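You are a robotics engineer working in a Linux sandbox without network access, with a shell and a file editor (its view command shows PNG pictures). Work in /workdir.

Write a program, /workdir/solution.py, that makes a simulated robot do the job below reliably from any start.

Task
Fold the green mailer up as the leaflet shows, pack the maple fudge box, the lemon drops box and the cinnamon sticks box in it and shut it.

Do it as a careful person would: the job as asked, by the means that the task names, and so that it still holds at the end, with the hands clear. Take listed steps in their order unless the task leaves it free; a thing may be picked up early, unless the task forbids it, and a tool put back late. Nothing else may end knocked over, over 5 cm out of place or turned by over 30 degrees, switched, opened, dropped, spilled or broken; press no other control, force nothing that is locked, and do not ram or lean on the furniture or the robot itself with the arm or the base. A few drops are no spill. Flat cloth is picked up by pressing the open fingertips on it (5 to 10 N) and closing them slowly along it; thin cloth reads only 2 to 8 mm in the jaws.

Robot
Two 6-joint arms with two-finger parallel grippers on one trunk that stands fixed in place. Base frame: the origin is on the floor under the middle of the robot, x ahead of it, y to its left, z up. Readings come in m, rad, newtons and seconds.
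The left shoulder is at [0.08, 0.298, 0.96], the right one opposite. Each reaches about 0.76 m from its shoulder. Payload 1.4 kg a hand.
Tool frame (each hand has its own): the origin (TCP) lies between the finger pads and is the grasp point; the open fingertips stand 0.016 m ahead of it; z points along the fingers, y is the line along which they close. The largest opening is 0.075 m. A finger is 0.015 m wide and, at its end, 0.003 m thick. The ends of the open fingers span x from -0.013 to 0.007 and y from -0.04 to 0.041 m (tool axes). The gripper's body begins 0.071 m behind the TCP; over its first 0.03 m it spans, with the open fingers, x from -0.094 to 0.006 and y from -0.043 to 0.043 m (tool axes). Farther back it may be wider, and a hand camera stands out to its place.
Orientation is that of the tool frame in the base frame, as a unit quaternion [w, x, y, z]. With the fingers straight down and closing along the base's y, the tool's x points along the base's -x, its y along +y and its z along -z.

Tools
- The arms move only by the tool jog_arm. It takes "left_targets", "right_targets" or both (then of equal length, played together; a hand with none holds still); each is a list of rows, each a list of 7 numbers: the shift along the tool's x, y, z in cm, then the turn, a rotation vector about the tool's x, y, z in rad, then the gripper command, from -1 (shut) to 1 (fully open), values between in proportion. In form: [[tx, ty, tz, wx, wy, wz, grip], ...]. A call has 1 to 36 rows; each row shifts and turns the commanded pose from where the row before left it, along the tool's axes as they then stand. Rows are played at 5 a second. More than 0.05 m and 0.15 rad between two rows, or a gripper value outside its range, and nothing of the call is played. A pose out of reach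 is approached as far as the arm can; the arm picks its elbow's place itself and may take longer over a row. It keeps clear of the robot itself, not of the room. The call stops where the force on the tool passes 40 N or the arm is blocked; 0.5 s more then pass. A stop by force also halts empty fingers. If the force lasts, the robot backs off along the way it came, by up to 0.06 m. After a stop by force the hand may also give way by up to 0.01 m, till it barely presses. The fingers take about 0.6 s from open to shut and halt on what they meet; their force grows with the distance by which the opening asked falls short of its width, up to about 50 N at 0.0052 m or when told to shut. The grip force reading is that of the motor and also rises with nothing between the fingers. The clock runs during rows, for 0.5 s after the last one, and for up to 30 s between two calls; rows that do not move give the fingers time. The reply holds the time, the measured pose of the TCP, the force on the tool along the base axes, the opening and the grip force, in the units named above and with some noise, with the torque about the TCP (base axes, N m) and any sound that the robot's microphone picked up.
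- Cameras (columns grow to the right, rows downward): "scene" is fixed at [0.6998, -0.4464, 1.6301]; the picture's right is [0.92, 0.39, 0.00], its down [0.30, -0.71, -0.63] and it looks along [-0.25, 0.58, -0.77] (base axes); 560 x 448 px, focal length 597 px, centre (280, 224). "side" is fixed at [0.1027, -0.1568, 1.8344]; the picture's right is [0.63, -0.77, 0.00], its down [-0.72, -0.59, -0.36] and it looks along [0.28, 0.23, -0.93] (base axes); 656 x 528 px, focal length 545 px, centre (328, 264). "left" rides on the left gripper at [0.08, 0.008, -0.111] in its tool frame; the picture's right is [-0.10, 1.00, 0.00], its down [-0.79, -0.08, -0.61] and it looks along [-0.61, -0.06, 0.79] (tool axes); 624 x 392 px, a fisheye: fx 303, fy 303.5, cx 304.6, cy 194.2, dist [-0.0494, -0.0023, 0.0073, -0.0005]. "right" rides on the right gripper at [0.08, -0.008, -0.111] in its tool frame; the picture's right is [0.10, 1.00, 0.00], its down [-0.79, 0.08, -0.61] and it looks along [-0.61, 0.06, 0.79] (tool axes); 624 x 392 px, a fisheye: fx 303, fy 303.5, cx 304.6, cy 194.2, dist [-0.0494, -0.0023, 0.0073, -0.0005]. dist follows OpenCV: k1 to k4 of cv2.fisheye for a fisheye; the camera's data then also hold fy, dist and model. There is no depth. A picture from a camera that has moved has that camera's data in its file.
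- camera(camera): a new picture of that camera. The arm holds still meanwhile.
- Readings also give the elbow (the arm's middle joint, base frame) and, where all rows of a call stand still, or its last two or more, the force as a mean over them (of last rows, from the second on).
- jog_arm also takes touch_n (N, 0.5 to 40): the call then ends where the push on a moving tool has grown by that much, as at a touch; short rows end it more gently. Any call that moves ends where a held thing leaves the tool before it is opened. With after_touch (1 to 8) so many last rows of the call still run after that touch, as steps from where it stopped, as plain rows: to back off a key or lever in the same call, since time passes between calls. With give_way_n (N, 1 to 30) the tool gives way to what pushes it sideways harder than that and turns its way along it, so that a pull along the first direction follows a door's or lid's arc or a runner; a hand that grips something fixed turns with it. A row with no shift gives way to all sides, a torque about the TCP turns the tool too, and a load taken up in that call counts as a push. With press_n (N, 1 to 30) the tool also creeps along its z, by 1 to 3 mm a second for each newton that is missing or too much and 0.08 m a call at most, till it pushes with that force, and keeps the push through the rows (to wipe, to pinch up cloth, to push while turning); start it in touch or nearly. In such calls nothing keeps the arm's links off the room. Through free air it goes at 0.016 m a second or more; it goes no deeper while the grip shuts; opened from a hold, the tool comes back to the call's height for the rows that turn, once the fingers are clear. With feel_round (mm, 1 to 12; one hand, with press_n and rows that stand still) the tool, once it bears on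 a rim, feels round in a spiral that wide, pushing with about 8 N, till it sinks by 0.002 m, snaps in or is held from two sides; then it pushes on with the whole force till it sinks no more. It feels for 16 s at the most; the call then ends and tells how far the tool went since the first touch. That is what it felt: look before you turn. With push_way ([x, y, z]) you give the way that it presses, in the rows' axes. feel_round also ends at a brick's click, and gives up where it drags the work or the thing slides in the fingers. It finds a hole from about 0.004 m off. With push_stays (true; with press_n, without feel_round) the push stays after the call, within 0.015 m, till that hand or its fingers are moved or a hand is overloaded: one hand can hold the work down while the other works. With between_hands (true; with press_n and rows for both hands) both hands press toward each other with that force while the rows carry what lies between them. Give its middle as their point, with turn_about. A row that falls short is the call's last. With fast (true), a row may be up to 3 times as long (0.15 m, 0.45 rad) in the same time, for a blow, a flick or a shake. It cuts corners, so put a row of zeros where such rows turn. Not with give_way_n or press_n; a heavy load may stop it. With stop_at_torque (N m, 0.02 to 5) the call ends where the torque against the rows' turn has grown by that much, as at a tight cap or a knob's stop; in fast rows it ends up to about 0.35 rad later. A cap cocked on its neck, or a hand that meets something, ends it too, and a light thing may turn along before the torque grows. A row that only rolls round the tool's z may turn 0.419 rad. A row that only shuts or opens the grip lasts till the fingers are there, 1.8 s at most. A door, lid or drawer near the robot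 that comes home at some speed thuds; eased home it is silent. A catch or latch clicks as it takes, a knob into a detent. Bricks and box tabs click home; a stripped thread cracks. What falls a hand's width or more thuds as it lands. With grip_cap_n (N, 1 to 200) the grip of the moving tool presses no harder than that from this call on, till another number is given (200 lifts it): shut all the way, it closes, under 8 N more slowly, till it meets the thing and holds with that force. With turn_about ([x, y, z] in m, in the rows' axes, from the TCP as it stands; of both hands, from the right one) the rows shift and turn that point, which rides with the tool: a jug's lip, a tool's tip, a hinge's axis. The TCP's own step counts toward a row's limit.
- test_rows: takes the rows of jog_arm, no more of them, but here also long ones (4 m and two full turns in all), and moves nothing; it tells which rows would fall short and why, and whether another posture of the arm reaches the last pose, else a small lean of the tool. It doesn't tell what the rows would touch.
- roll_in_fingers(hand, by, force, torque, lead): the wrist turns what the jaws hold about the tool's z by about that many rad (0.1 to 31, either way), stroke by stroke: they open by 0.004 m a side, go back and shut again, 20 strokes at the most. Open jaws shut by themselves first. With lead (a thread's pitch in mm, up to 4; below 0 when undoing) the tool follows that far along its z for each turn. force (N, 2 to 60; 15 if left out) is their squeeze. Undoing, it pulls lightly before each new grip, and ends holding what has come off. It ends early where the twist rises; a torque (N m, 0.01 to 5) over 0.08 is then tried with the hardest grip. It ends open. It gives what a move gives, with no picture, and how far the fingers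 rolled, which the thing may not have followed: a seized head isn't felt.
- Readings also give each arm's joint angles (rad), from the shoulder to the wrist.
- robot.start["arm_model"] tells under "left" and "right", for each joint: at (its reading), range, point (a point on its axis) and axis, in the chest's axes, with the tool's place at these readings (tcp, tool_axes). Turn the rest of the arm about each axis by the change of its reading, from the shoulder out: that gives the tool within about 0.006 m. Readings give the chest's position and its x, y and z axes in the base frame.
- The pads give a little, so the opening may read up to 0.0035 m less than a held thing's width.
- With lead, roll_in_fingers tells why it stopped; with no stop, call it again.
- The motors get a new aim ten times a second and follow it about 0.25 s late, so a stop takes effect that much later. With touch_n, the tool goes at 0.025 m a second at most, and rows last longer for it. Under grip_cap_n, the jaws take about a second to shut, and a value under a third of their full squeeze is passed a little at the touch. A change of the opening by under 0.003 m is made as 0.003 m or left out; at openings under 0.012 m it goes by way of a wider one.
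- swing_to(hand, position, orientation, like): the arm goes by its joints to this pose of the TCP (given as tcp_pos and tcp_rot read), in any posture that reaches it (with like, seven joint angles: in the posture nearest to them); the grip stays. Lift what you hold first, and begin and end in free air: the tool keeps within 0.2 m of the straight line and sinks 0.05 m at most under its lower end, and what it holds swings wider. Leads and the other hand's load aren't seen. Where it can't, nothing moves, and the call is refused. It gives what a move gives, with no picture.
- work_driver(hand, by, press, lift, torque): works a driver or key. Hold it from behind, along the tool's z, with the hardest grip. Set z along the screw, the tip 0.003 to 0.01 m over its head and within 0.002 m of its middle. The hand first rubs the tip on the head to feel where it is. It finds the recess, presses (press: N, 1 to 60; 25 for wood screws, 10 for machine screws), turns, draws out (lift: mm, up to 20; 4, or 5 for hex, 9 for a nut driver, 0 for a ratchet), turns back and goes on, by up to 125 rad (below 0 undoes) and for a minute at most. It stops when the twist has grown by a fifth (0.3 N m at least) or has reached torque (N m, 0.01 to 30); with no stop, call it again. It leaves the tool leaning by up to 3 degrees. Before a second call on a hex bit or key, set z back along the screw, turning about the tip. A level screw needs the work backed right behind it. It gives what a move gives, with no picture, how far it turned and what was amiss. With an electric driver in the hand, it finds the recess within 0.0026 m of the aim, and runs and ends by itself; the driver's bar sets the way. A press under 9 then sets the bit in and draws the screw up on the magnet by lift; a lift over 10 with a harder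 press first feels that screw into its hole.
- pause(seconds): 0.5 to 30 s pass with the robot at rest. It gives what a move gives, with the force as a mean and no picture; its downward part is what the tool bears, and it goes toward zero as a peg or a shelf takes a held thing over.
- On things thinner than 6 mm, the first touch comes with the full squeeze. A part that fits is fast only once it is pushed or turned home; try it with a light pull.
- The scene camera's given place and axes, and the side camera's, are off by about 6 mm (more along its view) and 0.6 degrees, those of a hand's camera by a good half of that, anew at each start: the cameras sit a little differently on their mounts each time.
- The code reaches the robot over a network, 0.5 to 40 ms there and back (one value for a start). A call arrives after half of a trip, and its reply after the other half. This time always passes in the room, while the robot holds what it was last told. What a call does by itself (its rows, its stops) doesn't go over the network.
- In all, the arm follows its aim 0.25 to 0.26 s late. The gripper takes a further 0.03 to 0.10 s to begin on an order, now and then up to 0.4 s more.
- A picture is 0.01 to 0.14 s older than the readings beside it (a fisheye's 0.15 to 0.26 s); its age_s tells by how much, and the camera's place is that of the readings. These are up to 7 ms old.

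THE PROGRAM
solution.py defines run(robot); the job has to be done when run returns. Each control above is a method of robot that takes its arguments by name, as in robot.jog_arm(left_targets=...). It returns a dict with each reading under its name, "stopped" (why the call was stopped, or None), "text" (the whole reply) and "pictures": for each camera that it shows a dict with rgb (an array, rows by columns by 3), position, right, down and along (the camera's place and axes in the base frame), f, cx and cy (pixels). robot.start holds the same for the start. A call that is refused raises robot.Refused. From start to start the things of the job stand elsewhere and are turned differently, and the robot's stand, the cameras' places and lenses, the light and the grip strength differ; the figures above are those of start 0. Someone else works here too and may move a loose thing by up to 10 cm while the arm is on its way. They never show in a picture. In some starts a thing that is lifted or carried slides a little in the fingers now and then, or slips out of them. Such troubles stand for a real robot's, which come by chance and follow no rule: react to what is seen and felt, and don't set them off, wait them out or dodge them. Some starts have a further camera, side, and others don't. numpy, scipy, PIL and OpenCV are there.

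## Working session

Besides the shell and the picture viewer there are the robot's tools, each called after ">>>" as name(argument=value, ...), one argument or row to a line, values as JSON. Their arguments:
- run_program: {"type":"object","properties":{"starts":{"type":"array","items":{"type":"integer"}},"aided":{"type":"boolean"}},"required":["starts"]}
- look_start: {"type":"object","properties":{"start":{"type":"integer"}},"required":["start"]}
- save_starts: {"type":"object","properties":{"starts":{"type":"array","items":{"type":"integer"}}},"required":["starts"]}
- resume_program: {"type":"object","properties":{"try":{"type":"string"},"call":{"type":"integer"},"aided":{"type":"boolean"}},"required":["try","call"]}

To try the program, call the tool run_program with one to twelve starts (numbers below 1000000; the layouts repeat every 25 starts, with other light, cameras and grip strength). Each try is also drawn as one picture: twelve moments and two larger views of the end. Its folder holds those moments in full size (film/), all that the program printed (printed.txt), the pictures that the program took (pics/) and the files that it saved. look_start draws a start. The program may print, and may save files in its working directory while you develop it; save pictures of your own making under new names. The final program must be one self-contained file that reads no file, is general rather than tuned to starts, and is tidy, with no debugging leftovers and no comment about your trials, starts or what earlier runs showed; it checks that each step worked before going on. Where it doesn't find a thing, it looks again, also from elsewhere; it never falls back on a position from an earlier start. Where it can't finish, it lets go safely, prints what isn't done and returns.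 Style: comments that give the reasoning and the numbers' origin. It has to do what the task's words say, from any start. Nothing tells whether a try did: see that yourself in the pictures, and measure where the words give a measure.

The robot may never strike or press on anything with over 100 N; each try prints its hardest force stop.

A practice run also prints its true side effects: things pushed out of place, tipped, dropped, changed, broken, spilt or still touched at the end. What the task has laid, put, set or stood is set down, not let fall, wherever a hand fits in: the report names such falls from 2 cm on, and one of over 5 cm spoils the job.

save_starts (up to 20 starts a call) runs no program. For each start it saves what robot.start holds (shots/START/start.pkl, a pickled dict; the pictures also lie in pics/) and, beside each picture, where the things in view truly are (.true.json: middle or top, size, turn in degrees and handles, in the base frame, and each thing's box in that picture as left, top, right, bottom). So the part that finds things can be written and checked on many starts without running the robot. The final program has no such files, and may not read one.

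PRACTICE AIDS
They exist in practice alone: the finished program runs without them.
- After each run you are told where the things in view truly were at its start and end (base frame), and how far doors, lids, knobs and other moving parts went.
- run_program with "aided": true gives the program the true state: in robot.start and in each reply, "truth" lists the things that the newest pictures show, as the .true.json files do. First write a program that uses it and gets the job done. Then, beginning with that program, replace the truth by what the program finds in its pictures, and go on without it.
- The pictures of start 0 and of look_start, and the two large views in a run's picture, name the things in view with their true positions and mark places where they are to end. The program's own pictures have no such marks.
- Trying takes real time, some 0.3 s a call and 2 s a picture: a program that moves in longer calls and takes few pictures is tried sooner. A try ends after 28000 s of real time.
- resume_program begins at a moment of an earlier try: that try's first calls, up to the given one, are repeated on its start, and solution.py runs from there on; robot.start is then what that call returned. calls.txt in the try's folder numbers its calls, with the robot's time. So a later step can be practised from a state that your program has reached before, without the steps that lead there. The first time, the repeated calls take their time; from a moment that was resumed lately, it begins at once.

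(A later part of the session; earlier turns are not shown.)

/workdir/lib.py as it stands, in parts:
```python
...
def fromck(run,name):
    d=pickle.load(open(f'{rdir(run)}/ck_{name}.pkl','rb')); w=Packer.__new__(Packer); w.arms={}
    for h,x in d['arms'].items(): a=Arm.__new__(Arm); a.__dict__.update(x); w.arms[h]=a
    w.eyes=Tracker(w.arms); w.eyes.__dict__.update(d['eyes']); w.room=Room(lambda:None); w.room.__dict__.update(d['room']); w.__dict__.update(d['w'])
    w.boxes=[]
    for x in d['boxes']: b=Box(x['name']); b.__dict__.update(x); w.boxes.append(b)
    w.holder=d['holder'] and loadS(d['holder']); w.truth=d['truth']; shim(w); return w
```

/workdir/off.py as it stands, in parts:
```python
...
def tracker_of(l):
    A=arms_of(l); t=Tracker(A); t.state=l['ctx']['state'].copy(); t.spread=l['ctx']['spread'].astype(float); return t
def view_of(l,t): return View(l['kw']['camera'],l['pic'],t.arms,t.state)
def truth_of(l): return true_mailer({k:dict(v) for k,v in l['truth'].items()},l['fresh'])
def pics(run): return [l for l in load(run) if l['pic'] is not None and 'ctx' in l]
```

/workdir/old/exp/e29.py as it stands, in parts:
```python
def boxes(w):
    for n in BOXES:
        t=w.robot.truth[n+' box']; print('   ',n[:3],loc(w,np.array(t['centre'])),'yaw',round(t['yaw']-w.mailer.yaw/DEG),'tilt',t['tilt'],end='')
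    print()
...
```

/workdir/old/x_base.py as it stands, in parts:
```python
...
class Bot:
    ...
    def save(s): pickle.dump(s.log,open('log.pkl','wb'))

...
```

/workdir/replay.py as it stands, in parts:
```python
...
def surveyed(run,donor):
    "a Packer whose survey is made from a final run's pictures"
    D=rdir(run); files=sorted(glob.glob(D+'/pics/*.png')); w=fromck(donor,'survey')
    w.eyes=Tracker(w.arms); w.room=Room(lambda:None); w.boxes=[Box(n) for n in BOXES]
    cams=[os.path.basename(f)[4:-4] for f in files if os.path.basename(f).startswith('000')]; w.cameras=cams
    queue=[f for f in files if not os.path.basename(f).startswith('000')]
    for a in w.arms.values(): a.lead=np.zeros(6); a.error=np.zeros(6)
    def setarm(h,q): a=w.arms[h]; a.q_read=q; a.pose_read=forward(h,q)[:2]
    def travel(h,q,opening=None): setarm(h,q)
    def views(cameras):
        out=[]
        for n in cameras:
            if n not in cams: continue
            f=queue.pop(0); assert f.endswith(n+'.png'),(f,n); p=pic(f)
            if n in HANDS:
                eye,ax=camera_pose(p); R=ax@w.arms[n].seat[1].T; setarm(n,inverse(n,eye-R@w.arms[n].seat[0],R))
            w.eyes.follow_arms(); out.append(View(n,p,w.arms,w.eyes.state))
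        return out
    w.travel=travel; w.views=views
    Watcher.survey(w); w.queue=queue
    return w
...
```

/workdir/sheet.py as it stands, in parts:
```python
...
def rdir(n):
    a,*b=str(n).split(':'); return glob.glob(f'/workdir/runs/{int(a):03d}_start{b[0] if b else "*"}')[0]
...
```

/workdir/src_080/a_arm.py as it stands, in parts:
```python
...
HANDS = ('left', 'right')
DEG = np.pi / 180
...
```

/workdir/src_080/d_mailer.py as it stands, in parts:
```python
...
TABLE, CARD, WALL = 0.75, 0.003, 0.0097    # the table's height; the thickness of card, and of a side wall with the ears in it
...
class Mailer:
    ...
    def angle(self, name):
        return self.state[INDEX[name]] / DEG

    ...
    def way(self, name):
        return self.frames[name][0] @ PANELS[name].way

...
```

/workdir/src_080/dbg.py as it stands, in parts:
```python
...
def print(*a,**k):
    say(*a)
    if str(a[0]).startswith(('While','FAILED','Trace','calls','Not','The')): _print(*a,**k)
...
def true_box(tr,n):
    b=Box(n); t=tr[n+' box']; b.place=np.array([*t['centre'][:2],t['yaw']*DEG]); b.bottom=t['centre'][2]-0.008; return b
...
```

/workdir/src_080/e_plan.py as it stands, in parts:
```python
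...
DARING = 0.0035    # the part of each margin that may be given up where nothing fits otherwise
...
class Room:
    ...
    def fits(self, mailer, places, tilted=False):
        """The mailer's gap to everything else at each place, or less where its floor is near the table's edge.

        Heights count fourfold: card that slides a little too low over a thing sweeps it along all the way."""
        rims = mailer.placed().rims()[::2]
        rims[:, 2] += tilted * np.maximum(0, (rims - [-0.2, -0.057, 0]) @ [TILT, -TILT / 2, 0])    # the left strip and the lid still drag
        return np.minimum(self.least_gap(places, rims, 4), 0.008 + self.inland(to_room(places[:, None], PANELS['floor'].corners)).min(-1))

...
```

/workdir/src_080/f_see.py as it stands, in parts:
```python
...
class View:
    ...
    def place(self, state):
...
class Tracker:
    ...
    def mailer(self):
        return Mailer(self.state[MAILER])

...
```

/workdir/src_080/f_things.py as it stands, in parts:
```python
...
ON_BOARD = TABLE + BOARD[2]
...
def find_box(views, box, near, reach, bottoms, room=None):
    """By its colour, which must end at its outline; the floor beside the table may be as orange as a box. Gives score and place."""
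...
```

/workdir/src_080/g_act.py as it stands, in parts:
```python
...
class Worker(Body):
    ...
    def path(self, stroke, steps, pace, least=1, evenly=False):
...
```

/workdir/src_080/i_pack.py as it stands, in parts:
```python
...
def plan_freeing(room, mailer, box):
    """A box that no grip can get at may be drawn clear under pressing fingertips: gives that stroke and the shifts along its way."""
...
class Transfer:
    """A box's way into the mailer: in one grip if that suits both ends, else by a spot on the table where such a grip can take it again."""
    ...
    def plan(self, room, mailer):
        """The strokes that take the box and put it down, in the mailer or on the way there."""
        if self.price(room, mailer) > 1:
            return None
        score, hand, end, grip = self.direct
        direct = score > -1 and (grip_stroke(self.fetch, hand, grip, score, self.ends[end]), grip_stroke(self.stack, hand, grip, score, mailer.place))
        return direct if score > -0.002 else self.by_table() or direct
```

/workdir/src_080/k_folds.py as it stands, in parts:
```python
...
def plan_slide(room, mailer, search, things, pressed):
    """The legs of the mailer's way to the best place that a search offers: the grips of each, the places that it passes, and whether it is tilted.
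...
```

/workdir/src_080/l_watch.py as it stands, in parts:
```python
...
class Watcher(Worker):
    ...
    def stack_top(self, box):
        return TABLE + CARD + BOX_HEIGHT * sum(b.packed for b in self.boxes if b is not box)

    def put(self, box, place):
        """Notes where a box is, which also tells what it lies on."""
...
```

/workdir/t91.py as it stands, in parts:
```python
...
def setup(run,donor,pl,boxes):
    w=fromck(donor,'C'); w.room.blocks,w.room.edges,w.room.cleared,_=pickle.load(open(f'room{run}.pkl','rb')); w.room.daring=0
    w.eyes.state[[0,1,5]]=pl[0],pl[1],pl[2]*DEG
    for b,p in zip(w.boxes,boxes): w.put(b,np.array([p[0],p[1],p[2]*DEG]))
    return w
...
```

View /workdir/v/b117.png

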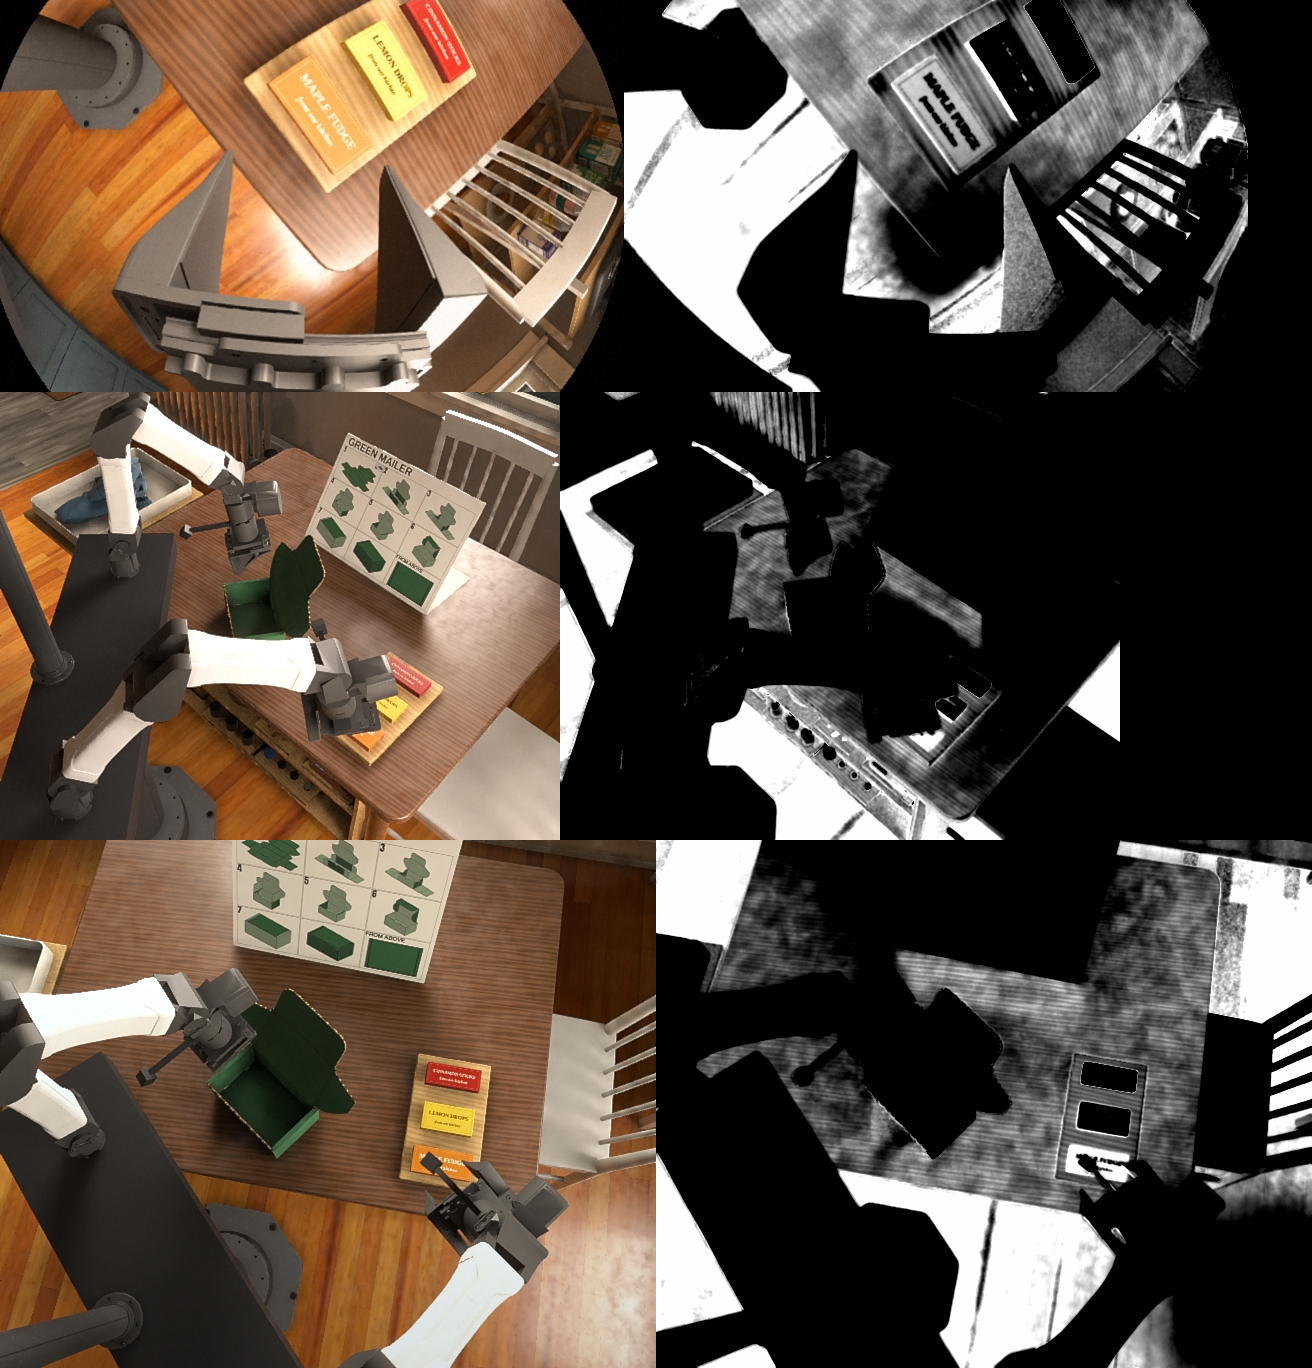

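```bash
cd /workdir; grep -h -A1 "   locate" runs/07[5-9]_*/notes.txt runs/080*/notes.txt | grep -v '^--' | awk '/locate/{printf "%s %s %s\n",$2,$4,$5}' | sort -k1,1 -k2,2n -k3,3n | awk '{k=$1" "$2; a[k]=a[k]" "$3} END{for(k in a) print k": "a[k]}' | cut -c1-420; ls runs/081_start116/pics | grep png | tail -32 | tr '\n' ' '; tail -40 runs/081_start116/calls.txt | tr '\n' ';'; grep -h "     aim" runs/07[6-9]_*/notes.txt | awk '{print $2}' | sort -n | tr '\n' ' '
```

```text
maple 0.03:  0.16 0.31 0.51 0.53 0.59 0.6 0.63 0.65 0.75 0.76 0.83 0.85 0.88 0.89 0.91 0.92 0.93 0.94 0.98 0.99 1.02 1.08 1.08 1.1 1.12 1.12 1.13 1.15 1.19 1.21 1.22 1.26 1.28 1.3 1.3 1.33 1.33 1.35 1.39 1.41 1.42 1.42 1.46 1.47 1.48 1.51 1.51 1.55 1.6 1.61 1.62 1.62 1.67 1.68 1.69 1.71 1.74 1.74 1.74 1.74 1.78 1.79 1.81 1.81 1.82 1.82 1.83 1.83 1.84 1.85 1.85 1.86 1.87 1.87 1.88 1.88 1.89 1.9 1.9 1.9 1.92 1.93 1.94 
lemon 0.5:  2.56
maple 0.5:  2.54
lemon 0.03:  0.16 0.29 0.33 0.46 0.49 0.51 0.56 0.68 0.71 0.76 0.82 0.99 1.0 1.0 1.02 1.04 1.06 1.07 1.13 1.18 1.24 1.25 1.3 1.31 1.37 1.39 1.41 1.42 1.48 1.5 1.51 1.52 1.54 1.54 1.56 1.56 1.57 1.67 1.68 1.72 1.73 1.75 1.75 1.76 1.77 1.77 1.78 1.8 1.8 1.82 1.82 1.83 1.86 1.87 1.87 1.88 1.88 1.89 1.89 1.89 1.9 1.92 1.93 1.94 1.95 1.95 1.95 1.96 1.97 1.97 1.99 2.01 2.01 2.01 2.04 2.08 2.11 2.12 2.13 2.15 2.16 2.17 2.19
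cinnamon 0.03:  0.96 0.96 0.96 0.98 1.2 1.29 1.3 1.35 1.48 1.49 1.51 1.51 1.53 1.53 1.57 1.61 1.61 1.7 1.71 1.74 1.75 1.76 1.81 1.86 1.87 1.9 1.9 1.91 1.94 1.98 1.99 1.99 2.01 2.03 2.03 2.03 2.05 2.05 2.08 2.09 2.1 2.11 2.14 2.14 2.15 2.17 2.18 2.18 2.19 2.21 2.23 2.23 2.23 2.25 2.26 2.28 2.3 2.3 2.31 2.32 2.34 2.35 2.38 2.44 2.45 2.47 2.49 2.49 2.49 2.5 2.5 2.51 2.54 2.55 2.58 2.59 2.6 2.6 2.6 2.61 2.62 2.64 2.64 2.
maple 0.15:  0.48 1.21
lemon 0.15:  0.48 0.53 0.6 0.71 0.82
853_side.png 856_right.png 857_scene.png 858_side.png 861_right.png 862_scene.png 863_side.png 869_left.png 881_scene.png 882_side.png 884_left.png 887_left.png 888_scene.png 889_side.png 911_scene.png 912_side.png 914_left.png 918_left.png 919_scene.png 920_side.png 923_left.png 924_scene.png 925_side.png 926_scene.png 927_side.png 929_left.png 932_left.png 933_scene.png 934_side.png 937_left.png 938_scene.png 939_side.png 864 1189.8 s camera;865 1190.8 s pause;866 1190.8 s camera;867 1200.9 s jog_arm;868 1203.1 s jog_arm;869 1204.1 s pause;870 1204.1 s camera;871 1204.2 s camera;872 1204.2 s camera;873 1206.3 s jog_arm;874 1207.3 s pause;875 1207.4 s camera;876 1207.4 s camera;877 1207.5 s camera;878 1207.6 s camera;879 1207.7 s camera;880 1208.7 s pause;881 1208.8 s camera;882 1211.2 s jog_arm;883 1212.2 s pause;884 1212.2 s camera;885 1212.3 s camera;886 1212.4 s camera;887 1213.8 s jog_arm;888 1214.8 s pause;889 1214.9 s camera;890 1214.9 s camera;891 1215.0 s camera;892 1223.3 s pause;893 1231.6 s pause;894 1244.7 s pause;895 1258.9 s pause;896 1267.9 s pause;897 1274.9 s pause;898 1281.7 s pause;899 1288.8 s pause;900 1299.0 s pause;901 1313.9 s pause;902 1329.3 s pause;903 1341.0 s jog_arm;0 0 0.0 0.0 0.01 0.03 0.03 0.03 0.05 0.05 0.05 0.06 0.06 0.06 0.06 0.08 0.08 0.09 0.09 0.09 0.1 0.1 0.11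 0.12 0.12 0.12 0.13 0.13 0.14 0.14 0.15 0.15 0.16 0.16 0.16 0.17 0.17 0.18 0.18 0.18 0.18 0.19 0.19 0.2 0.21 0.21 0.21 0.21 0.21 0.22 0.22 0.22 0.22 0.22 0.22 0.23 0.23 0.23 0.23 0.23 0.23 0.23 0.24 0.24 0.25 0.25 0.25 0.26 0.27 0.27 0.27 0.29 0.29 0.3 0.3 0.31 0.31 0.32 0.32 0.32 0.32 0.33 0.33 0.33 0.33 0.33 0.33 0.35 0.36 0.36 0.37 0.37 0.37 0.38 0.39 0.39 0.39 0.39 0.4 0.41 0.41 0.41 0.41 0.41 0.42 0.43 0.43 0.43 0.44 0.45 0.45 0.45 0.45 0.46 0.46 0.46 0.46 0.48 0.48 0.49 0.5 0.51 0.53 0.55 0.55 0.58 0.62 0.65 0.68 0.69 0.69 0.69 0.7 0.7 0.72 0.74 0.74 0.74 0.75 0.75 0.75 0.76 0.81 0.82 0.85 0.87 0.89 0.89 0.89 0.89 0.9 0.91 0.91 0.92 0.93 0.93 0.95 0.96 0.96 0.98 1.0 1.0 1.01 1.03 1.03 1.03 1.04 1.05 1.06 1.07 1.07 1.07 1.08 1.09 1.1 1.1 1.11 1.13 1.13 1.15 1.15 1.16 1.23 
```

```bash
cd /workdir; python - <<'E'
from PIL import Image
fs=['914_left','918_left','923_left','929_left','932_left','937_left','938_scene','939_side']
ims=[Image.open(f'runs/081_start116/pics/{f}.png').resize((520,340)) for f in fs]
W,H=ims[0].size; o=Image.new('RGB',(3*W,3*H))
for k,i in enumerate(ims): o.paste(i,((k%3)*W,(k//3)*H))
o.save('v/a116.png')
E
cat > t93.py <<'E'
from replay import *
w=surveyed('81:116','79:141')
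def at(w,nums):
    w.queue[:]=[f for f in sorted(glob.glob(rdir('81:116')+'/pics/*.png')) if int(os.path.basename(f)[:3]) in nums]
    return w.views([os.path.basename(f)[4:-4] for f in list(w.queue)])
w.eyes.state[[0,1,5]]=0.331-0.008,0.205+0.018,-58*DEG
box=w.boxes[0]; w.put(box,np.array([0.47,0.33,-97*DEG]))
for nums,reach in (((918,919,920),0.03),((923,924,925),0.11),((932,933,934),0.03),((937,938,939),0.15)):
    V=at(w,nums)
    for z in ([box.bottom] if reach<0.12 else [TABLE,ON_BOARD,w.stack_top(box)]):
        print(nums,box.name,z,find_box(V,box,box.place,reach,[z],w.room),'single',[round(find_box([v],box,box.place,reach,[z],w.room)[0],2) for v in V])
E
OMP_NUM_THREADS=1 python t93.py
```

```text
survey 2.99 [np.float64(1.7), np.float64(2.4), np.float64(3.25)]
(918, 919, 920) maple fudge 0.75 (np.float64(0.11158507320869393), array([0.446, 0.35, 2.548])) single [np.float64(0.11), np.float64(0.06), np.float64(-0.0)]
(923, 924, 925) maple fudge 0.75 (np.float64(0.3946927746517239), array([0.474, 0.292, 1.641])) single [np.float64(0.48), np.float64(0.25), np.float64(0.26)]
(932, 933, 934) maple fudge 0.75 (np.float64(0.3416064026253072), array([0.48, 0.316, 1.396])) single [np.float64(0.35), np.float64(0.05), np.float64(0.07)]
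(937, 938, 939) maple fudge 0.75 (np.float64(0.4548526996915989), array([0.484, 0.314, 1.361])) single [np.float64(0.41), np.float64(0.19), np.float64(0.21)]
(937, 938, 939) maple fudge 0.766 (np.float64(0.47193773371751224), array([0.484, 0.312, 1.466])) single [np.float64(0.43), np.float64(0.23), np.float64(0.2)]
(937, 938, 939) maple fudge 0.753 (np.float64(0.4624584166056798), array([0.484, 0.314, 1.361])) single [np.float64(0.41), np.float64(0.19), np.float64(0.21)]
```

View /workdir/v/a116.png

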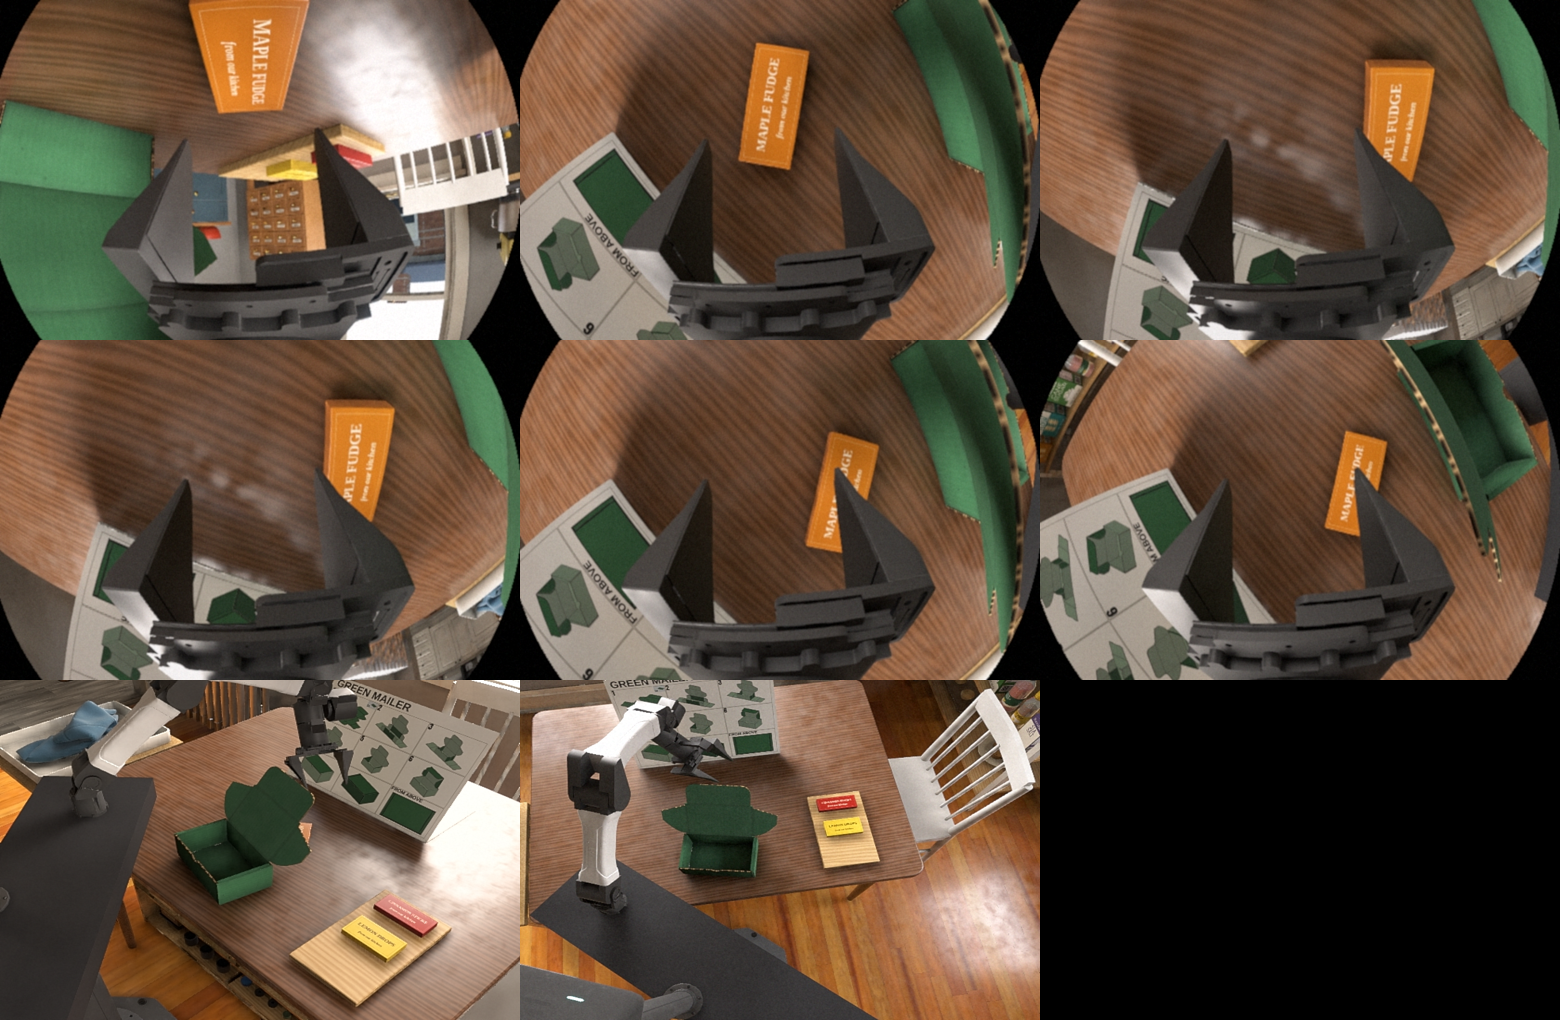

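```bash
cd /workdir; grep -l "find_box" t*.py; f=$(grep -l "find_box" t[5-8]*.py | tail -1); echo $f; cat $f; sed -n 86,96p src/dbg.py; grep -n "def values" -A12 src/f_see.py; grep -n "def shows" -A12 src/f_see.py
```

```text
t10.py
t26.py
t41.py
t92.py
t93.py

Body.played=_played
_views=Worker.views
def _v(w,cameras):
    V=_views(w,cameras); import sys
    for v,l in zip(V,LOG[-len(V):]):
        l['ctx']=dict(by=[sys._getframe(k).f_code.co_name for k in (1,2,3)],arms={h:dict(a.__dict__) for h,a in w.arms.items()},state=w.eyes.state.copy(),spread=w.eyes.spread.astype(np.float32),held=w.holder and w.holder.hand,info=getattr(w,'info',None))
    return V
Worker.views=_v
def true_box(tr,n):
    b=Box(n); t=tr[n+' box']; b.place=np.array([*t['centre'][:2],t['yaw']*DEG]); b.bottom=t['centre'][2]-0.008; return b
def snap(w,*c):
104:    def values(self, image, points):
105-        """An image's values at points in the room, and zero where they cannot be seen."""
106-        pixels = self.project(points)
107-        return self.sample(image, pixels) * self.shows(points, pixels)
108-
109-    def covered(self, mailer):
110-        """A mask of the mailer, a little too large."""
111-        mask = np.zeros(self.light.shape, np.uint8)
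112-        for name in PANELS:
113-            cv2.fillConvexPoly(mask, cv2.convexHull(self.project(mailer.rims([name])).clip(-999, 1999).astype(np.int32)), 1)
114-        return cv2.dilate(mask, np.ones((9, 9), np.uint8))
115-
116-    def distance(self, mailer, pixels):
96:    def shows(self, points, pixels=None):
97-        """Which points are in the picture and not behind the robot."""
98-        pixels = self.project(points) if pixels is None else pixels
99-        rows, columns = self.light.shape
100-        u, v = np.moveaxis(pixels, -1, 0)
101-        free = self.depth[np.clip(v + 2, 0, rows - 1).astype(int) // 4, np.clip(u + 2, 0, columns - 1).astype(int) // 4]
102-        return (u > 4) & (v > 4) & (u < columns - 5) & (v < rows - 5) & (dot(points - self.eye, points - self.eye) < np.maximum(free, 0) ** 2)
103-
104-    def values(self, image, points):
105-        """An image's values at points in the room, and zero where they cannot be seen."""
106-        pixels = self.project(points)
107-        return self.sample(image, pixels) * self.shows(points, pixels)
108-
```

```bash
cd /workdir; cat > t94.py <<'E'
from t91 import *
for d in ((-0.008,-0.006),(-0.016,-0.012),(0.006,0.02)):
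    w=setup(116,'79:141',(0.331,0.205,-58),[(0.478+d[0],0.313+d[1],-97),(0.607,0.007,134),(0.665,0.063,134)])
    for dare in (0,DARING):
        w.room.daring=dare; b=w.boxes[0]; t=time.time()
        p=Transfer(w.mailer,b,0).plan(w.room,w.mailer); print(d,dare,'plan',bool(p),round(time.time()-t,1),'fits',w.room.fits(w.mailer,w.mailer.place[None]))
        if not p:
            t=time.time(); print(' free',bool(plan_freeing(w.room,w.mailer,b)),round(time.time()-t,1))
            for n in (3,1):
                t=time.time(); legs=plan_slide(w.room,w.mailer,packing_places,w.boxes[:n],False); print(' slide',n,legs and [([s.hand for s in S],way[-1].round(3)) for S,way,_ in legs],round(time.time()-t,1))
E
OMP_NUM_THREADS=1 timeout 200 python t94.py
```

```text
(-0.008, -0.006) 0 plan True 0.6 fits [0.06506]
(-0.008, -0.006) 0.0035 plan True 0.4 fits [0.06506]
(-0.016, -0.012) 0 plan True 0.7 fits [0.04919]
(-0.016, -0.012) 0.0035 plan True 0.5 fits [0.04919]
(0.006, 0.02) 0 plan True 0.2 fits [0.07397]
(0.006, 0.02) 0.0035 plan True 0.1 fits [0.07397]
```

```bash
cd /workdir; sed -n 1,22p src/dbg.py; cat sheet.py | head -30; cat t41.py | head -40; cat off.py | head -30
```

```text
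import pickle
np.set_printoptions(precision=3, suppress=True, linewidth=200, formatter={'float':lambda v:f'{v:.4g}' if abs(v)>1e-4 else '0'})
LOG=[]; PREV={}
class Spy:
    def __init__(s,robot): s.robot=robot; s.start=robot.start; s.Refused=robot.Refused; s.last=robot.start; s.truth={}; s.note(robot.start); s.n=0; s.keys=set()
    def note(s,r):
        for t in r.get('truth') or []: s.truth[t['name']]=t
    def __getattr__(s,k):
        f=getattr(s.robot,k)
        def g(**kw):
            r=f(**kw); s.note(r); s.n+=1
            for a in r:
                if a not in s.start and a not in s.keys and a not in('taken','left_mean force','right_mean force') and not any(x in a for x in('allow a turn','stopped in','out of reach','stops so far')): say('  KEY',s.n,a[:60],str(r[a])[:80]); s.keys.update([a] if 'mean' in a or a in('stopped','text') else [])
            if 'left_tcp_pos' in r: s.last={a:b for a,b in r.items() if a not in('pictures','truth','text')}
            LOG.append(dict(call=k,n=s.n,kw=kw if k=='camera' else None,r=s.last,truth=dict(s.truth),fresh=[t['name'] for t in r.get('truth') or []],pic={a:b for a,b in r['pictures'][kw['camera']].items() if a!='rgb'} if k=='camera' else None,text=r.get('text','')[-300:] if k!='camera' else ''))
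            return r
        return g
    def ang(s): return {k[13:]:t['now'] for k,t in s.truth.items() if 'now' in t and abs(t['now'])>0.3}
    def frame(s):
        m=s.truth['green mailer']; return np.array([*m['centre'][:2],0.75]),turn([0,0,m['yaw']*DEG])
def savelog(): pickle.dump(LOG,open('log.pkl','wb'))
import pickle,sys,numpy as np,cv2,glob
def rdir(n):
    a,*b=str(n).split(':'); return glob.glob(f'/workdir/runs/{int(a):03d}_start{b[0] if b else "*"}')[0]
class Lazy(dict):
    def __missing__(s,k):
        if k!='rgb': raise KeyError(k)
        s[k]=cv2.imread(s['file'])[...,::-1].copy(); return s[k]
def load(n):
    L=pickle.load(open(rdir(n)+'/log.pkl','rb')); P=[l for l in L if l['pic'] is not None]
    F=sorted(glob.glob(rdir(n)+'/pics/*.png'),key=lambda f:int(f.split('/')[-1].split('_')[0]))[-len(P):]
    for l,f in zip(P,F):
        if 'rgb' not in l['pic']: l['pic']=Lazy(l['pic'],file=f)
    return L
def sheet(ims,cols,out,w=624,h=392):
    ims=[cv2.resize(i,(w,h),interpolation=cv2.INTER_AREA) if i.shape[:2]!=(h,w) else i for i in ims]
    ims+=[np.zeros_like(ims[0])]*(-len(ims)%cols)
    cv2.imwrite(out,np.vstack([np.hstack(ims[r:r+cols]) for r in range(0,len(ims),cols)])[...,::-1])
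if __name__=='__main__':
    L=[l for l in load(sys.argv[1]) if l['pic'] is not None]; print([(k,l['kw']['camera']) for k,l in enumerate(L)])
    idx=list(map(int,sys.argv[2:])) or range(len(L))
    sheet([cv2.putText(L[i]['pic']['rgb'].copy(),f"{i}:{L[i]['n']}",(4,20),0,0.6,(255,255,0),2) for i in idx],3 if len(idx)>4 else 2,'v/s.png')
from off import *
ims=[]
for run,n,name in (('70:33',789,'lemon drops'),('70:44',946,'maple fudge'),('70:39',865,'maple fudge'),('70:39',877,'maple fudge')):
    l=min([l for l in pics(run) if l['kw']['camera'] in HANDS],key=lambda l:abs(l['n']-n)); t=tracker_of(l); v=view_of(l,t); b=true_box(l['truth'],name); im=l['pic']['rgb'].copy()
    for u in v.project(to_room(b.place,b.points+b.bottom*Z)): cv2.circle(im,tuple(u.astype(int).tolist()),2,(0,255,0),-1)
    if run=='70:39' and n>870:
        V=[view_of(x,t) for x in pics(run)[-3:]]; w=fromck(run,'C0'); print(l['n'],[x.name for x in V],w.boxes[0].place,find_box(V,b,w.boxes[0].place,0.03,[b.bottom],w.room))
    ims.append(im)
cv2.imwrite('v/s.png',np.vstack([np.hstack(ims[:2]),np.hstack(ims[2:])])[...,::-1])
from lib import *
import sys
def arms_of(l):
    A={}
    for h,d in l['ctx']['arms'].items(): a=Arm.__new__(Arm); a.__dict__.update(d); A[h]=a
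    return A
def tracker_of(l):
    A=arms_of(l); t=Tracker(A); t.state=l['ctx']['state'].copy(); t.spread=l['ctx']['spread'].astype(float); return t
def view_of(l,t): return View(l['kw']['camera'],l['pic'],t.arms,t.state)
def truth_of(l): return true_mailer({k:dict(v) for k,v in l['truth'].items()},l['fresh'])
def pics(run): return [l for l in load(run) if l['pic'] is not None and 'ctx' in l]
```

```bash
cd /workdir; cat > t95.py <<'E'
from off import *
import glob,lib
def mk(lo,hi,hs=4,h0=5,s0=0.54):
    def f(view,box):
        full=(view.tint.real+view.tint.imag-s0)/0.13
        return np.minimum(full,h0-np.abs(np.angle(view.tint)/DEG-box.hue)/hs).clip(lo,hi)
    return f
VAR=[mk(-1,1),mk(-1.5,2.5),mk(-2,2),mk(-1.5,2.5,3,6)]
out=[]
runs=[d for d in sorted(glob.glob('runs/07[6-9]_*'))][int(sys.argv[1])::2]
for d in runs:
    run=d[5:8]+':'+d.split('start')[1]
    try: P=pics(run); room=fromck(run,'survey').room
    except Exception as e: continue
    k=0
    while k<len(P):
        l=P[k]; info=l['ctx']['info']
        if not(info and 'box' in info and l['kw']['camera'] in HANDS and 'look_round' not in l['ctx']['by']): k+=1; continue
        G=[l]; k+=1
        while k<len(P) and P[k]['kw']['camera'] not in HANDS and P[k]['n']==G[-1]['n']+1: G.append(P[k]); k+=1
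        name=info['box']
        if name.startswith('cinn') and len(out)%3: continue
        t=tracker_of(l); V=[view_of(x,t) for x in G]; b=true_box(G[-1]['truth'],name)
        off=(t.mailer.place-truth_of(G[-1]).place)*[1,1,0]; row=[]
        for f in VAR:
            lib.box_image=f; find_box.__globals__['box_image']=f
            s,p=find_box(V,b,b.place+off,0.02,[b.bottom],room)
            if f is VAR[0] and s>1.5: break
            s2,p2=find_box(V,b,b.place+off,0.13,[b.bottom],room)
            e=np.linalg.norm((p2-b.place-off)[:2]); a=abs(((p2[2]-b.place[2])/DEG+90)%180-90)
            row.append(f'{s:.2f}'+(f'!{s2:.2f}' if e>0.025 or a>15 else '     '))
        out.append(row)
        if row: print(run,l['n'],name[:5],round((b.bottom-TABLE)*1000),len(V),' '.join(row),flush=True)
E
export OMP_NUM_THREADS=1; timeout 280 python t95.py 0 > o1.txt 2>&1 & timeout 280 python t95.py 1 > o2.txt 2>&1; wait; cat o1.txt o2.txt | sort -k6,6n | head -70; cat o1.txt o2.txt | wc -l; cat o1.txt o2.txt | grep '!' | wc -l
```

```text
076:75 799 lemon 16 3 0.30!0.47 0.41!0.68 0.49!0.92 0.44!0.70
077:94 904 maple 16 3 0.31!0.68 0.34!0.83 0.33!0.88 0.34!0.83
077:94 899 maple 16 3 0.32!0.69 0.30!0.82 0.31!0.85 0.31!0.82
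078:100 730 lemon 16 3 0.33!0.53 0.54!0.75 0.77!0.98 0.54!0.68
078:100 735 lemon 16 3 0.36!0.49 0.59!0.68 0.78!0.96 0.60!0.75
079:109 745 maple 16 3 0.42!0.54 0.58!0.74 0.62!0.90 0.45!0.74
078:101 899 lemon 16 3 0.43!0.43 0.63!0.68 0.83!0.92 0.68!0.69
078:101 894 lemon 16 3 0.47!0.51 0.61!0.77 0.87!1.02 0.76!0.77
077:94 926 lemon 16 3 0.48!0.48 0.62!0.63 0.75!0.78 0.70!0.70
078:100 725 maple 16 3 0.51      0.64!0.66 0.71!0.67 0.64!0.68
077:86 805 lemon 16 3 0.53      0.79      0.95      0.88     
077:94 1015 lemon 16 3 0.57      0.76      0.81      0.87     
077:86 800 lemon 16 3 0.58      0.86      1.02      0.93     
079:132 832 maple 16 3 0.59      0.68!0.78 0.69!0.94 0.68!0.80
076:75 794 maple 16 3 0.61      0.94      1.07      0.90     
076:75 804 lemon 16 3 0.64      0.84      0.89!1.02 0.86     
076:95 756 maple 16 3 0.64!0.66 0.80!0.84 0.91!0.97 0.72!0.83
076:95 761 lemon 16 3 0.66      0.74      0.87!1.01 0.89     
079:109 750 lemon 16 3 0.71      0.93      1.07      1.00     
076:92 800 maple 0 3 0.75!0.77 1.13!1.13 1.21!1.21 1.12!1.12
076:99 718 maple 16 3 0.75      0.90      0.82!1.04 0.91     
078:101 1001 lemon 16 3 0.78      0.95      1.01!1.03 1.06     
078:101 1006 lemon 16 3 0.81      1.02      1.13      1.13     
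078:101 941 maple 16 3 0.82      0.98      1.05      0.88!0.94
077:79 801 maple 16 3 0.83      1.12!1.12 1.24!1.24 1.14!1.14
079:109 813 lemon 16 3 0.83      1.12      1.33!1.33 1.22     
077:84 812 maple 16 3 0.85      1.16      1.15      1.16     
079:104 785 maple 16 3 0.88      1.37      1.36      1.37     
078:101 884 maple 16 3 0.90      0.96      0.88!0.98 0.98     
078:105 722 maple 16 3 0.90      1.05      1.05!1.10 1.05!1.04
077:88 897 maple 16 3 0.92      1.16      1.21      1.03     
077:96 804 maple 16 3 0.92      1.11      1.18      1.11     
077:86 795 maple 16 3 0.93      0.99      1.04      0.99     
076:99 760 maple 16 3 0.94      1.41      1.40      1.16     
076:95 863 lemon 16 3 0.97      1.17      1.26      1.42     
077:84 822 cinna 16 3 0.97      1.56      1.81      1.56     
079:127 947 maple 3 3 0.97      1.51      1.75      1.51     
077:77 1096 cinna 35 3 0.98      1.52      1.77      1.52     
077:77 1019 maple 3 3 1.00      1.65      1.87      1.65     
077:77 1059 lemon 19 3 1.00      1.71      1.95      1.71     
079:127 1001 lemon 19 3 1.00      1.69      1.93      1.69     
077:77 947 maple 16 3 1.02      1.53      1.52      1.53     
076:95 877 lemon 16 3 1.03      1.23      1.29      1.44     
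077:84 817 lemon 16 3 1.04      1.40      1.48      1.48     
076:96 754 lemon 16 3 1.06      1.20      1.22      1.49     
079:132 837 lemon 16 3 1.06      1.43      1.76      1.46     
079:141 763 maple 16 3 1.08      1.42      1.42      1.42     
079:141 844 maple 0 3 1.08      1.71      1.70      1.71     
077:88 853 maple 16 3 1.10      1.36      1.39      1.36     
079:132 892 maple 0 3 1.12      1.52      1.52      1.59     
077:96 905 maple 3 3 1.13      1.82      2.12      1.82     
076:96 814 maple 0 3 1.14      1.39      1.39      1.39     
078:101 889 maple 16 3 1.14      1.48      1.55      1.43     
076:95 810 maple 16 3 1.15      1.38      1.43      1.38     
079:132 928 maple 3 3 1.19      1.80      2.15      1.80     
077:67 717 maple 0 3 1.20      1.64      1.64      1.64     
079:145 746 maple 16 3 1.22      1.54      1.54      1.54     
076:99 723 lemon 16 3 1.25      1.55      1.66      1.72     
076:90 748 maple 16 3 1.26      2.11      2.02      2.11     
078:105 727 lemon 16 3 1.26      2.00      2.29      2.07     
078:110 941 lemon 16 3 1.26      1.53      1.63      1.80     
078:103 792 cinna 16 3 1.29      1.81      2.20      1.81     
079:141 882 maple 3 3 1.29      2.00      2.32      2.00     
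079:143 772 maple 16 3 1.30      1.89      1.88      1.89     
076:96 749 maple 16 3 1.31      1.45      1.47      1.45     
077:88 858 lemon 16 3 1.31      2.10      2.27      2.21     
079:104 795 cinna 16 3 1.32      2.02      2.39      2.02     
079:141 807 maple 16 3 1.32      1.77      1.77      1.77     
077:60 775 maple 16 3 1.33      2.15      2.10      2.15     
076:75 809 cinna 16 3 1.35      1.92      2.31      1.92     
84
22
```

```bash
cd /workdir; cat > cs.py <<'E'
import sys,glob,os,json
from PIL import Image,ImageDraw
from sheet import rdir
run,cam,a,b=sys.argv[1],sys.argv[2],int(sys.argv[3]),int(sys.argv[4]); box=eval(sys.argv[5]) if len(sys.argv)>5 else None
F=[f for f in sorted(glob.glob(rdir(run)+'/pics/*.png'),key=lambda f:int(os.path.basename(f).split('_')[0])) if any(f.endswith(c+'.png') for c in cam.split(',')) and a<=int(os.path.basename(f).split('_')[0])<=b]
print(len(F),[os.path.basename(f)[:-4] for f in F])
cols=int(sys.argv[6]) if len(sys.argv)>6 else 6; ims=[]
for f in F:
    i=Image.open(f).convert('RGB'); i=i.crop(box) if box else i; w=1560//cols; i=i.resize((w,int(w*i.size[1]/i.size[0])),Image.LANCZOS); ImageDraw.Draw(i).text((3,3),os.path.basename(f)[:-4],fill=(255,255,0)); ims.append(i)
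W,H=ims[0].size; o=Image.new('RGB',(cols*W,-(-len(ims)//cols)*H))
for k,i in enumerate(ims): o.paste(i,((k%cols)*W,(k//cols)*H))
o.save('v/s.png')
E
python cs.py 81:120 scene 440 1300 "(130,90,400,330)" 7
```

```text
43 ['464_scene', '501_scene', '523_scene', '537_scene', '607_scene', '633_scene', '680_scene', '717_scene', '869_scene', '908_scene', '918_scene', '923_scene', '928_scene', '937_scene', '939_scene', '944_scene', '955_scene', '975_scene', '980_scene', '985_scene', '990_scene', '997_scene', '1010_scene', '1023_scene', '1031_scene', '1037_scene', '1053_scene', '1065_scene', '1074_scene', '1093_scene', '1100_scene', '1117_scene', '1124_scene', '1149_scene', '1157_scene', '1162_scene', '1176_scene', '1188_scene', '1195_scene', '1201_scene', '1219_scene', '1271_scene', '1296_scene']
```

View /workdir/v/s.png

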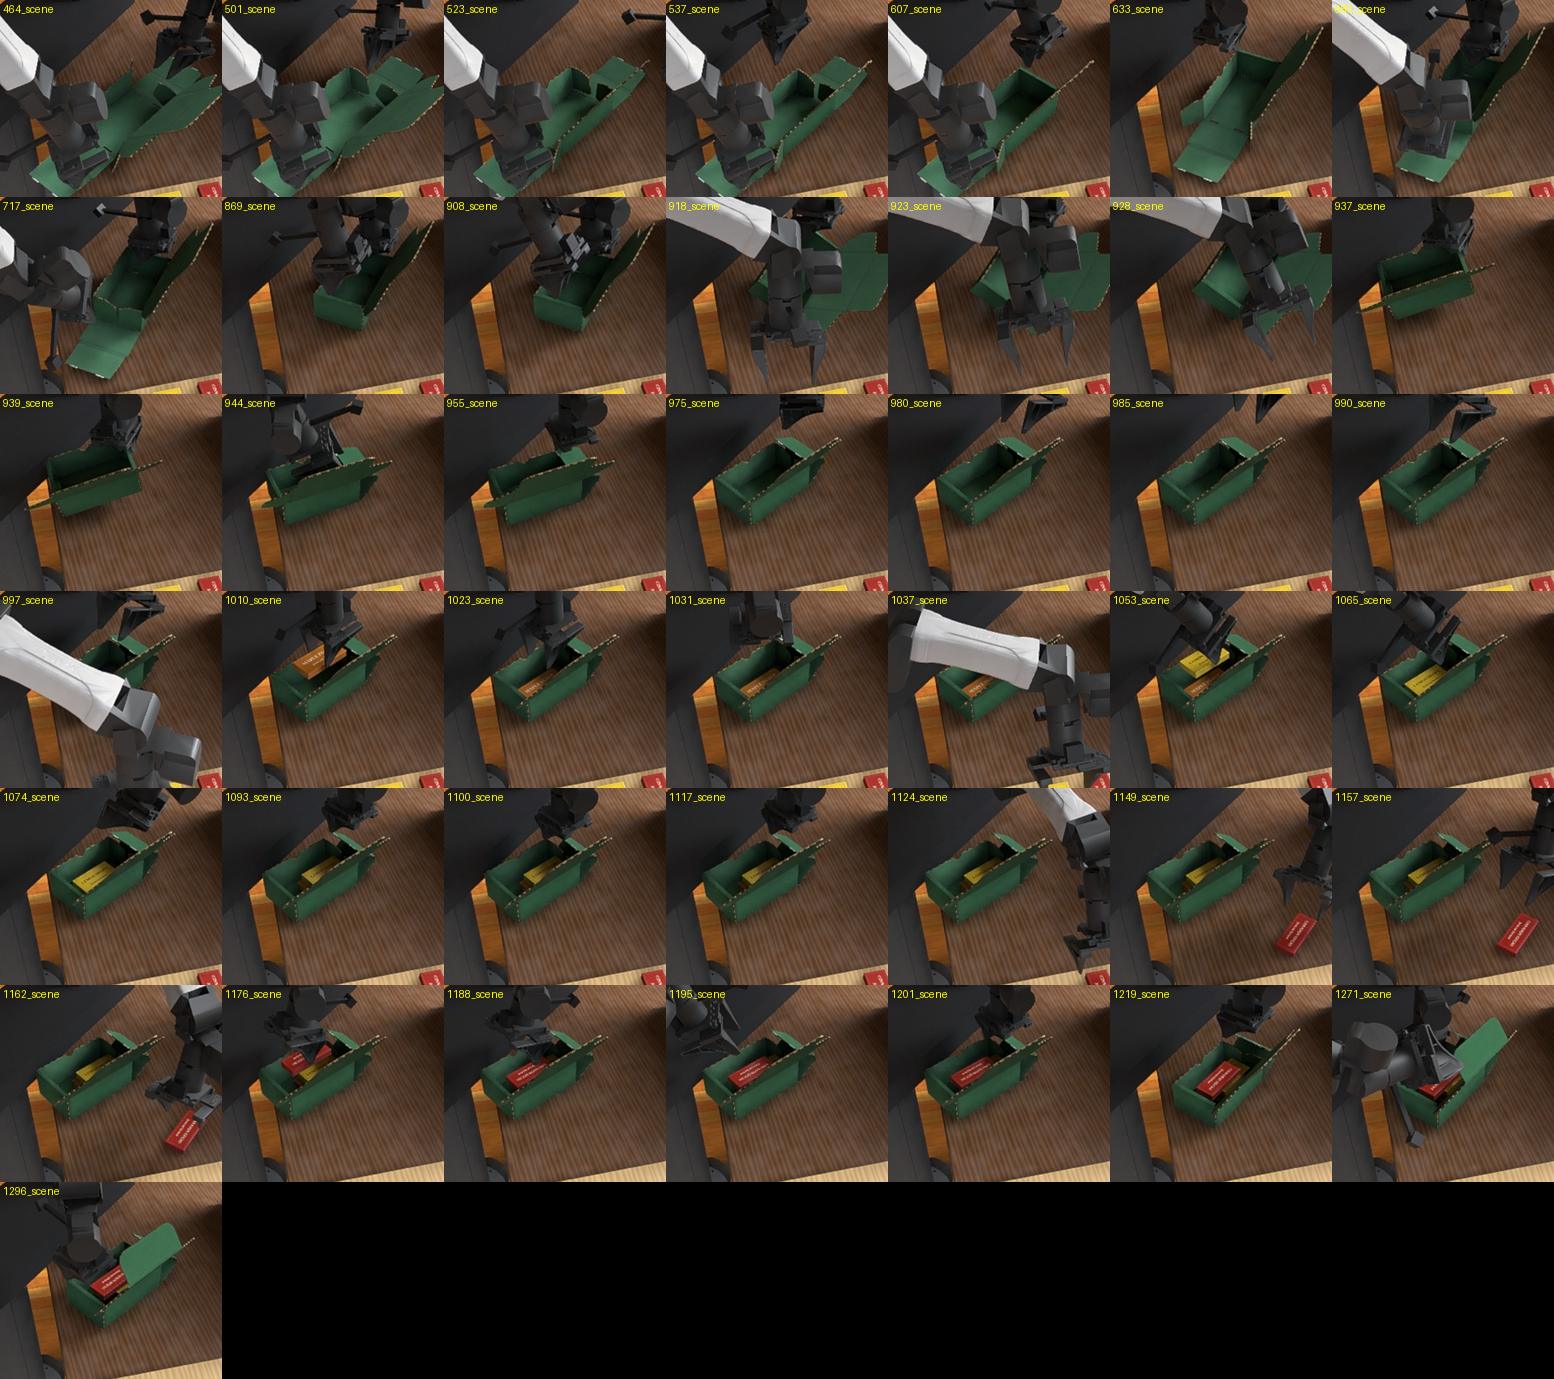

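```bash
cd /workdir; python cs.py 81:120 scene,left,right,side 905 978 None 5; sed -n 855,950p runs/081_start120/calls.txt | awk '{printf "%s %s %s;",$1,$2,$4}'
```

```text
27 ['908_scene', '909_side', '911_right', '917_right', '918_scene', '919_side', '922_right', '923_scene', '924_side', '927_right', '928_scene', '929_side', '936_left', '937_scene', '938_side', '939_scene', '940_side', '942_left', '944_scene', '945_side', '947_left', '954_left', '955_scene', '956_side', '975_scene', '976_side', '978_left']
855 1165.5 jog_arm;856 1166.2 jog_arm;857 1167.0 jog_arm;858 1168.0 jog_arm;859 1169.9 jog_arm;860 1171.3 jog_arm;861 1171.3 camera;862 1171.3 camera;863 1172.4 pause;864 1172.4 camera;865 1173.5 jog_arm;866 1175.1 jog_arm;867 1176.4 jog_arm;868 1184.3 jog_arm;869 1185.3 pause;870 1185.4 camera;871 1185.4 camera;872 1185.5 camera;873 1186.8 jog_arm;874 1187.8 pause;875 1187.8 camera;876 1187.9 camera;877 1187.9 camera;878 1189.5 jog_arm;879 1190.5 pause;880 1190.6 camera;881 1190.6 camera;882 1190.7 camera;883 1200.4 pause;884 1209.1 pause;885 1217.1 pause;886 1228.0 jog_arm;887 1232.5 jog_arm;888 1233.5 pause;889 1233.6 camera;890 1233.7 camera;891 1233.8 camera;892 1234.3 camera;893 1234.4 camera;894 1235.5 pause;895 1235.5 camera;896 1239.7 jog_arm;897 1239.8 camera;898 1239.8 camera;899 1240.9 pause;900 1240.9 camera;901 1249.0 pause;902 1256.6 pause;903 1263.0 pause;904 1269.6 pause;905 1279.8 jog_arm;906 1280.8 pause;907 1280.8 camera;908 1281.0 camera;909 1281.1 camera;910 1282.5 jog_arm;911 1283.7 jog_arm;912 1284.6 jog_arm;913 1285.5 jog_arm;914 1287.5 jog_arm;915 1288.3 jog_arm;916 1290.3 jog_arm;917 1291.2 jog_arm;918 1292.5 jog_arm;919 1296.6 jog_arm;920 1297.6 jog_arm;921 1298.5 jog_arm;922 1299.4 jog_arm;923 1300.4 jog_arm;924 1301.3 jog_arm;925 1302.5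 jog_arm;926 1305.0 jog_arm;927 1306.0 jog_arm;928 1306.0 camera;929 1306.0 camera;930 1307.1 pause;931 1307.1 camera;932 1311.2 jog_arm;933 1311.2 camera;934 1311.2 camera;935 1312.3 pause;936 1312.3 camera;937 1316.3 jog_arm;938 1316.3 camera;939 1316.3 camera;940 1317.4 pause;941 1317.4 camera;942 1320.0 jog_arm;943 1320.1 camera;944 1320.1 camera;945 1321.2 pause;946 1321.2 camera;947 1326.4 jog_arm;948 1327.4 pause;949 1327.4 camera;950 1327.5 camera;
```

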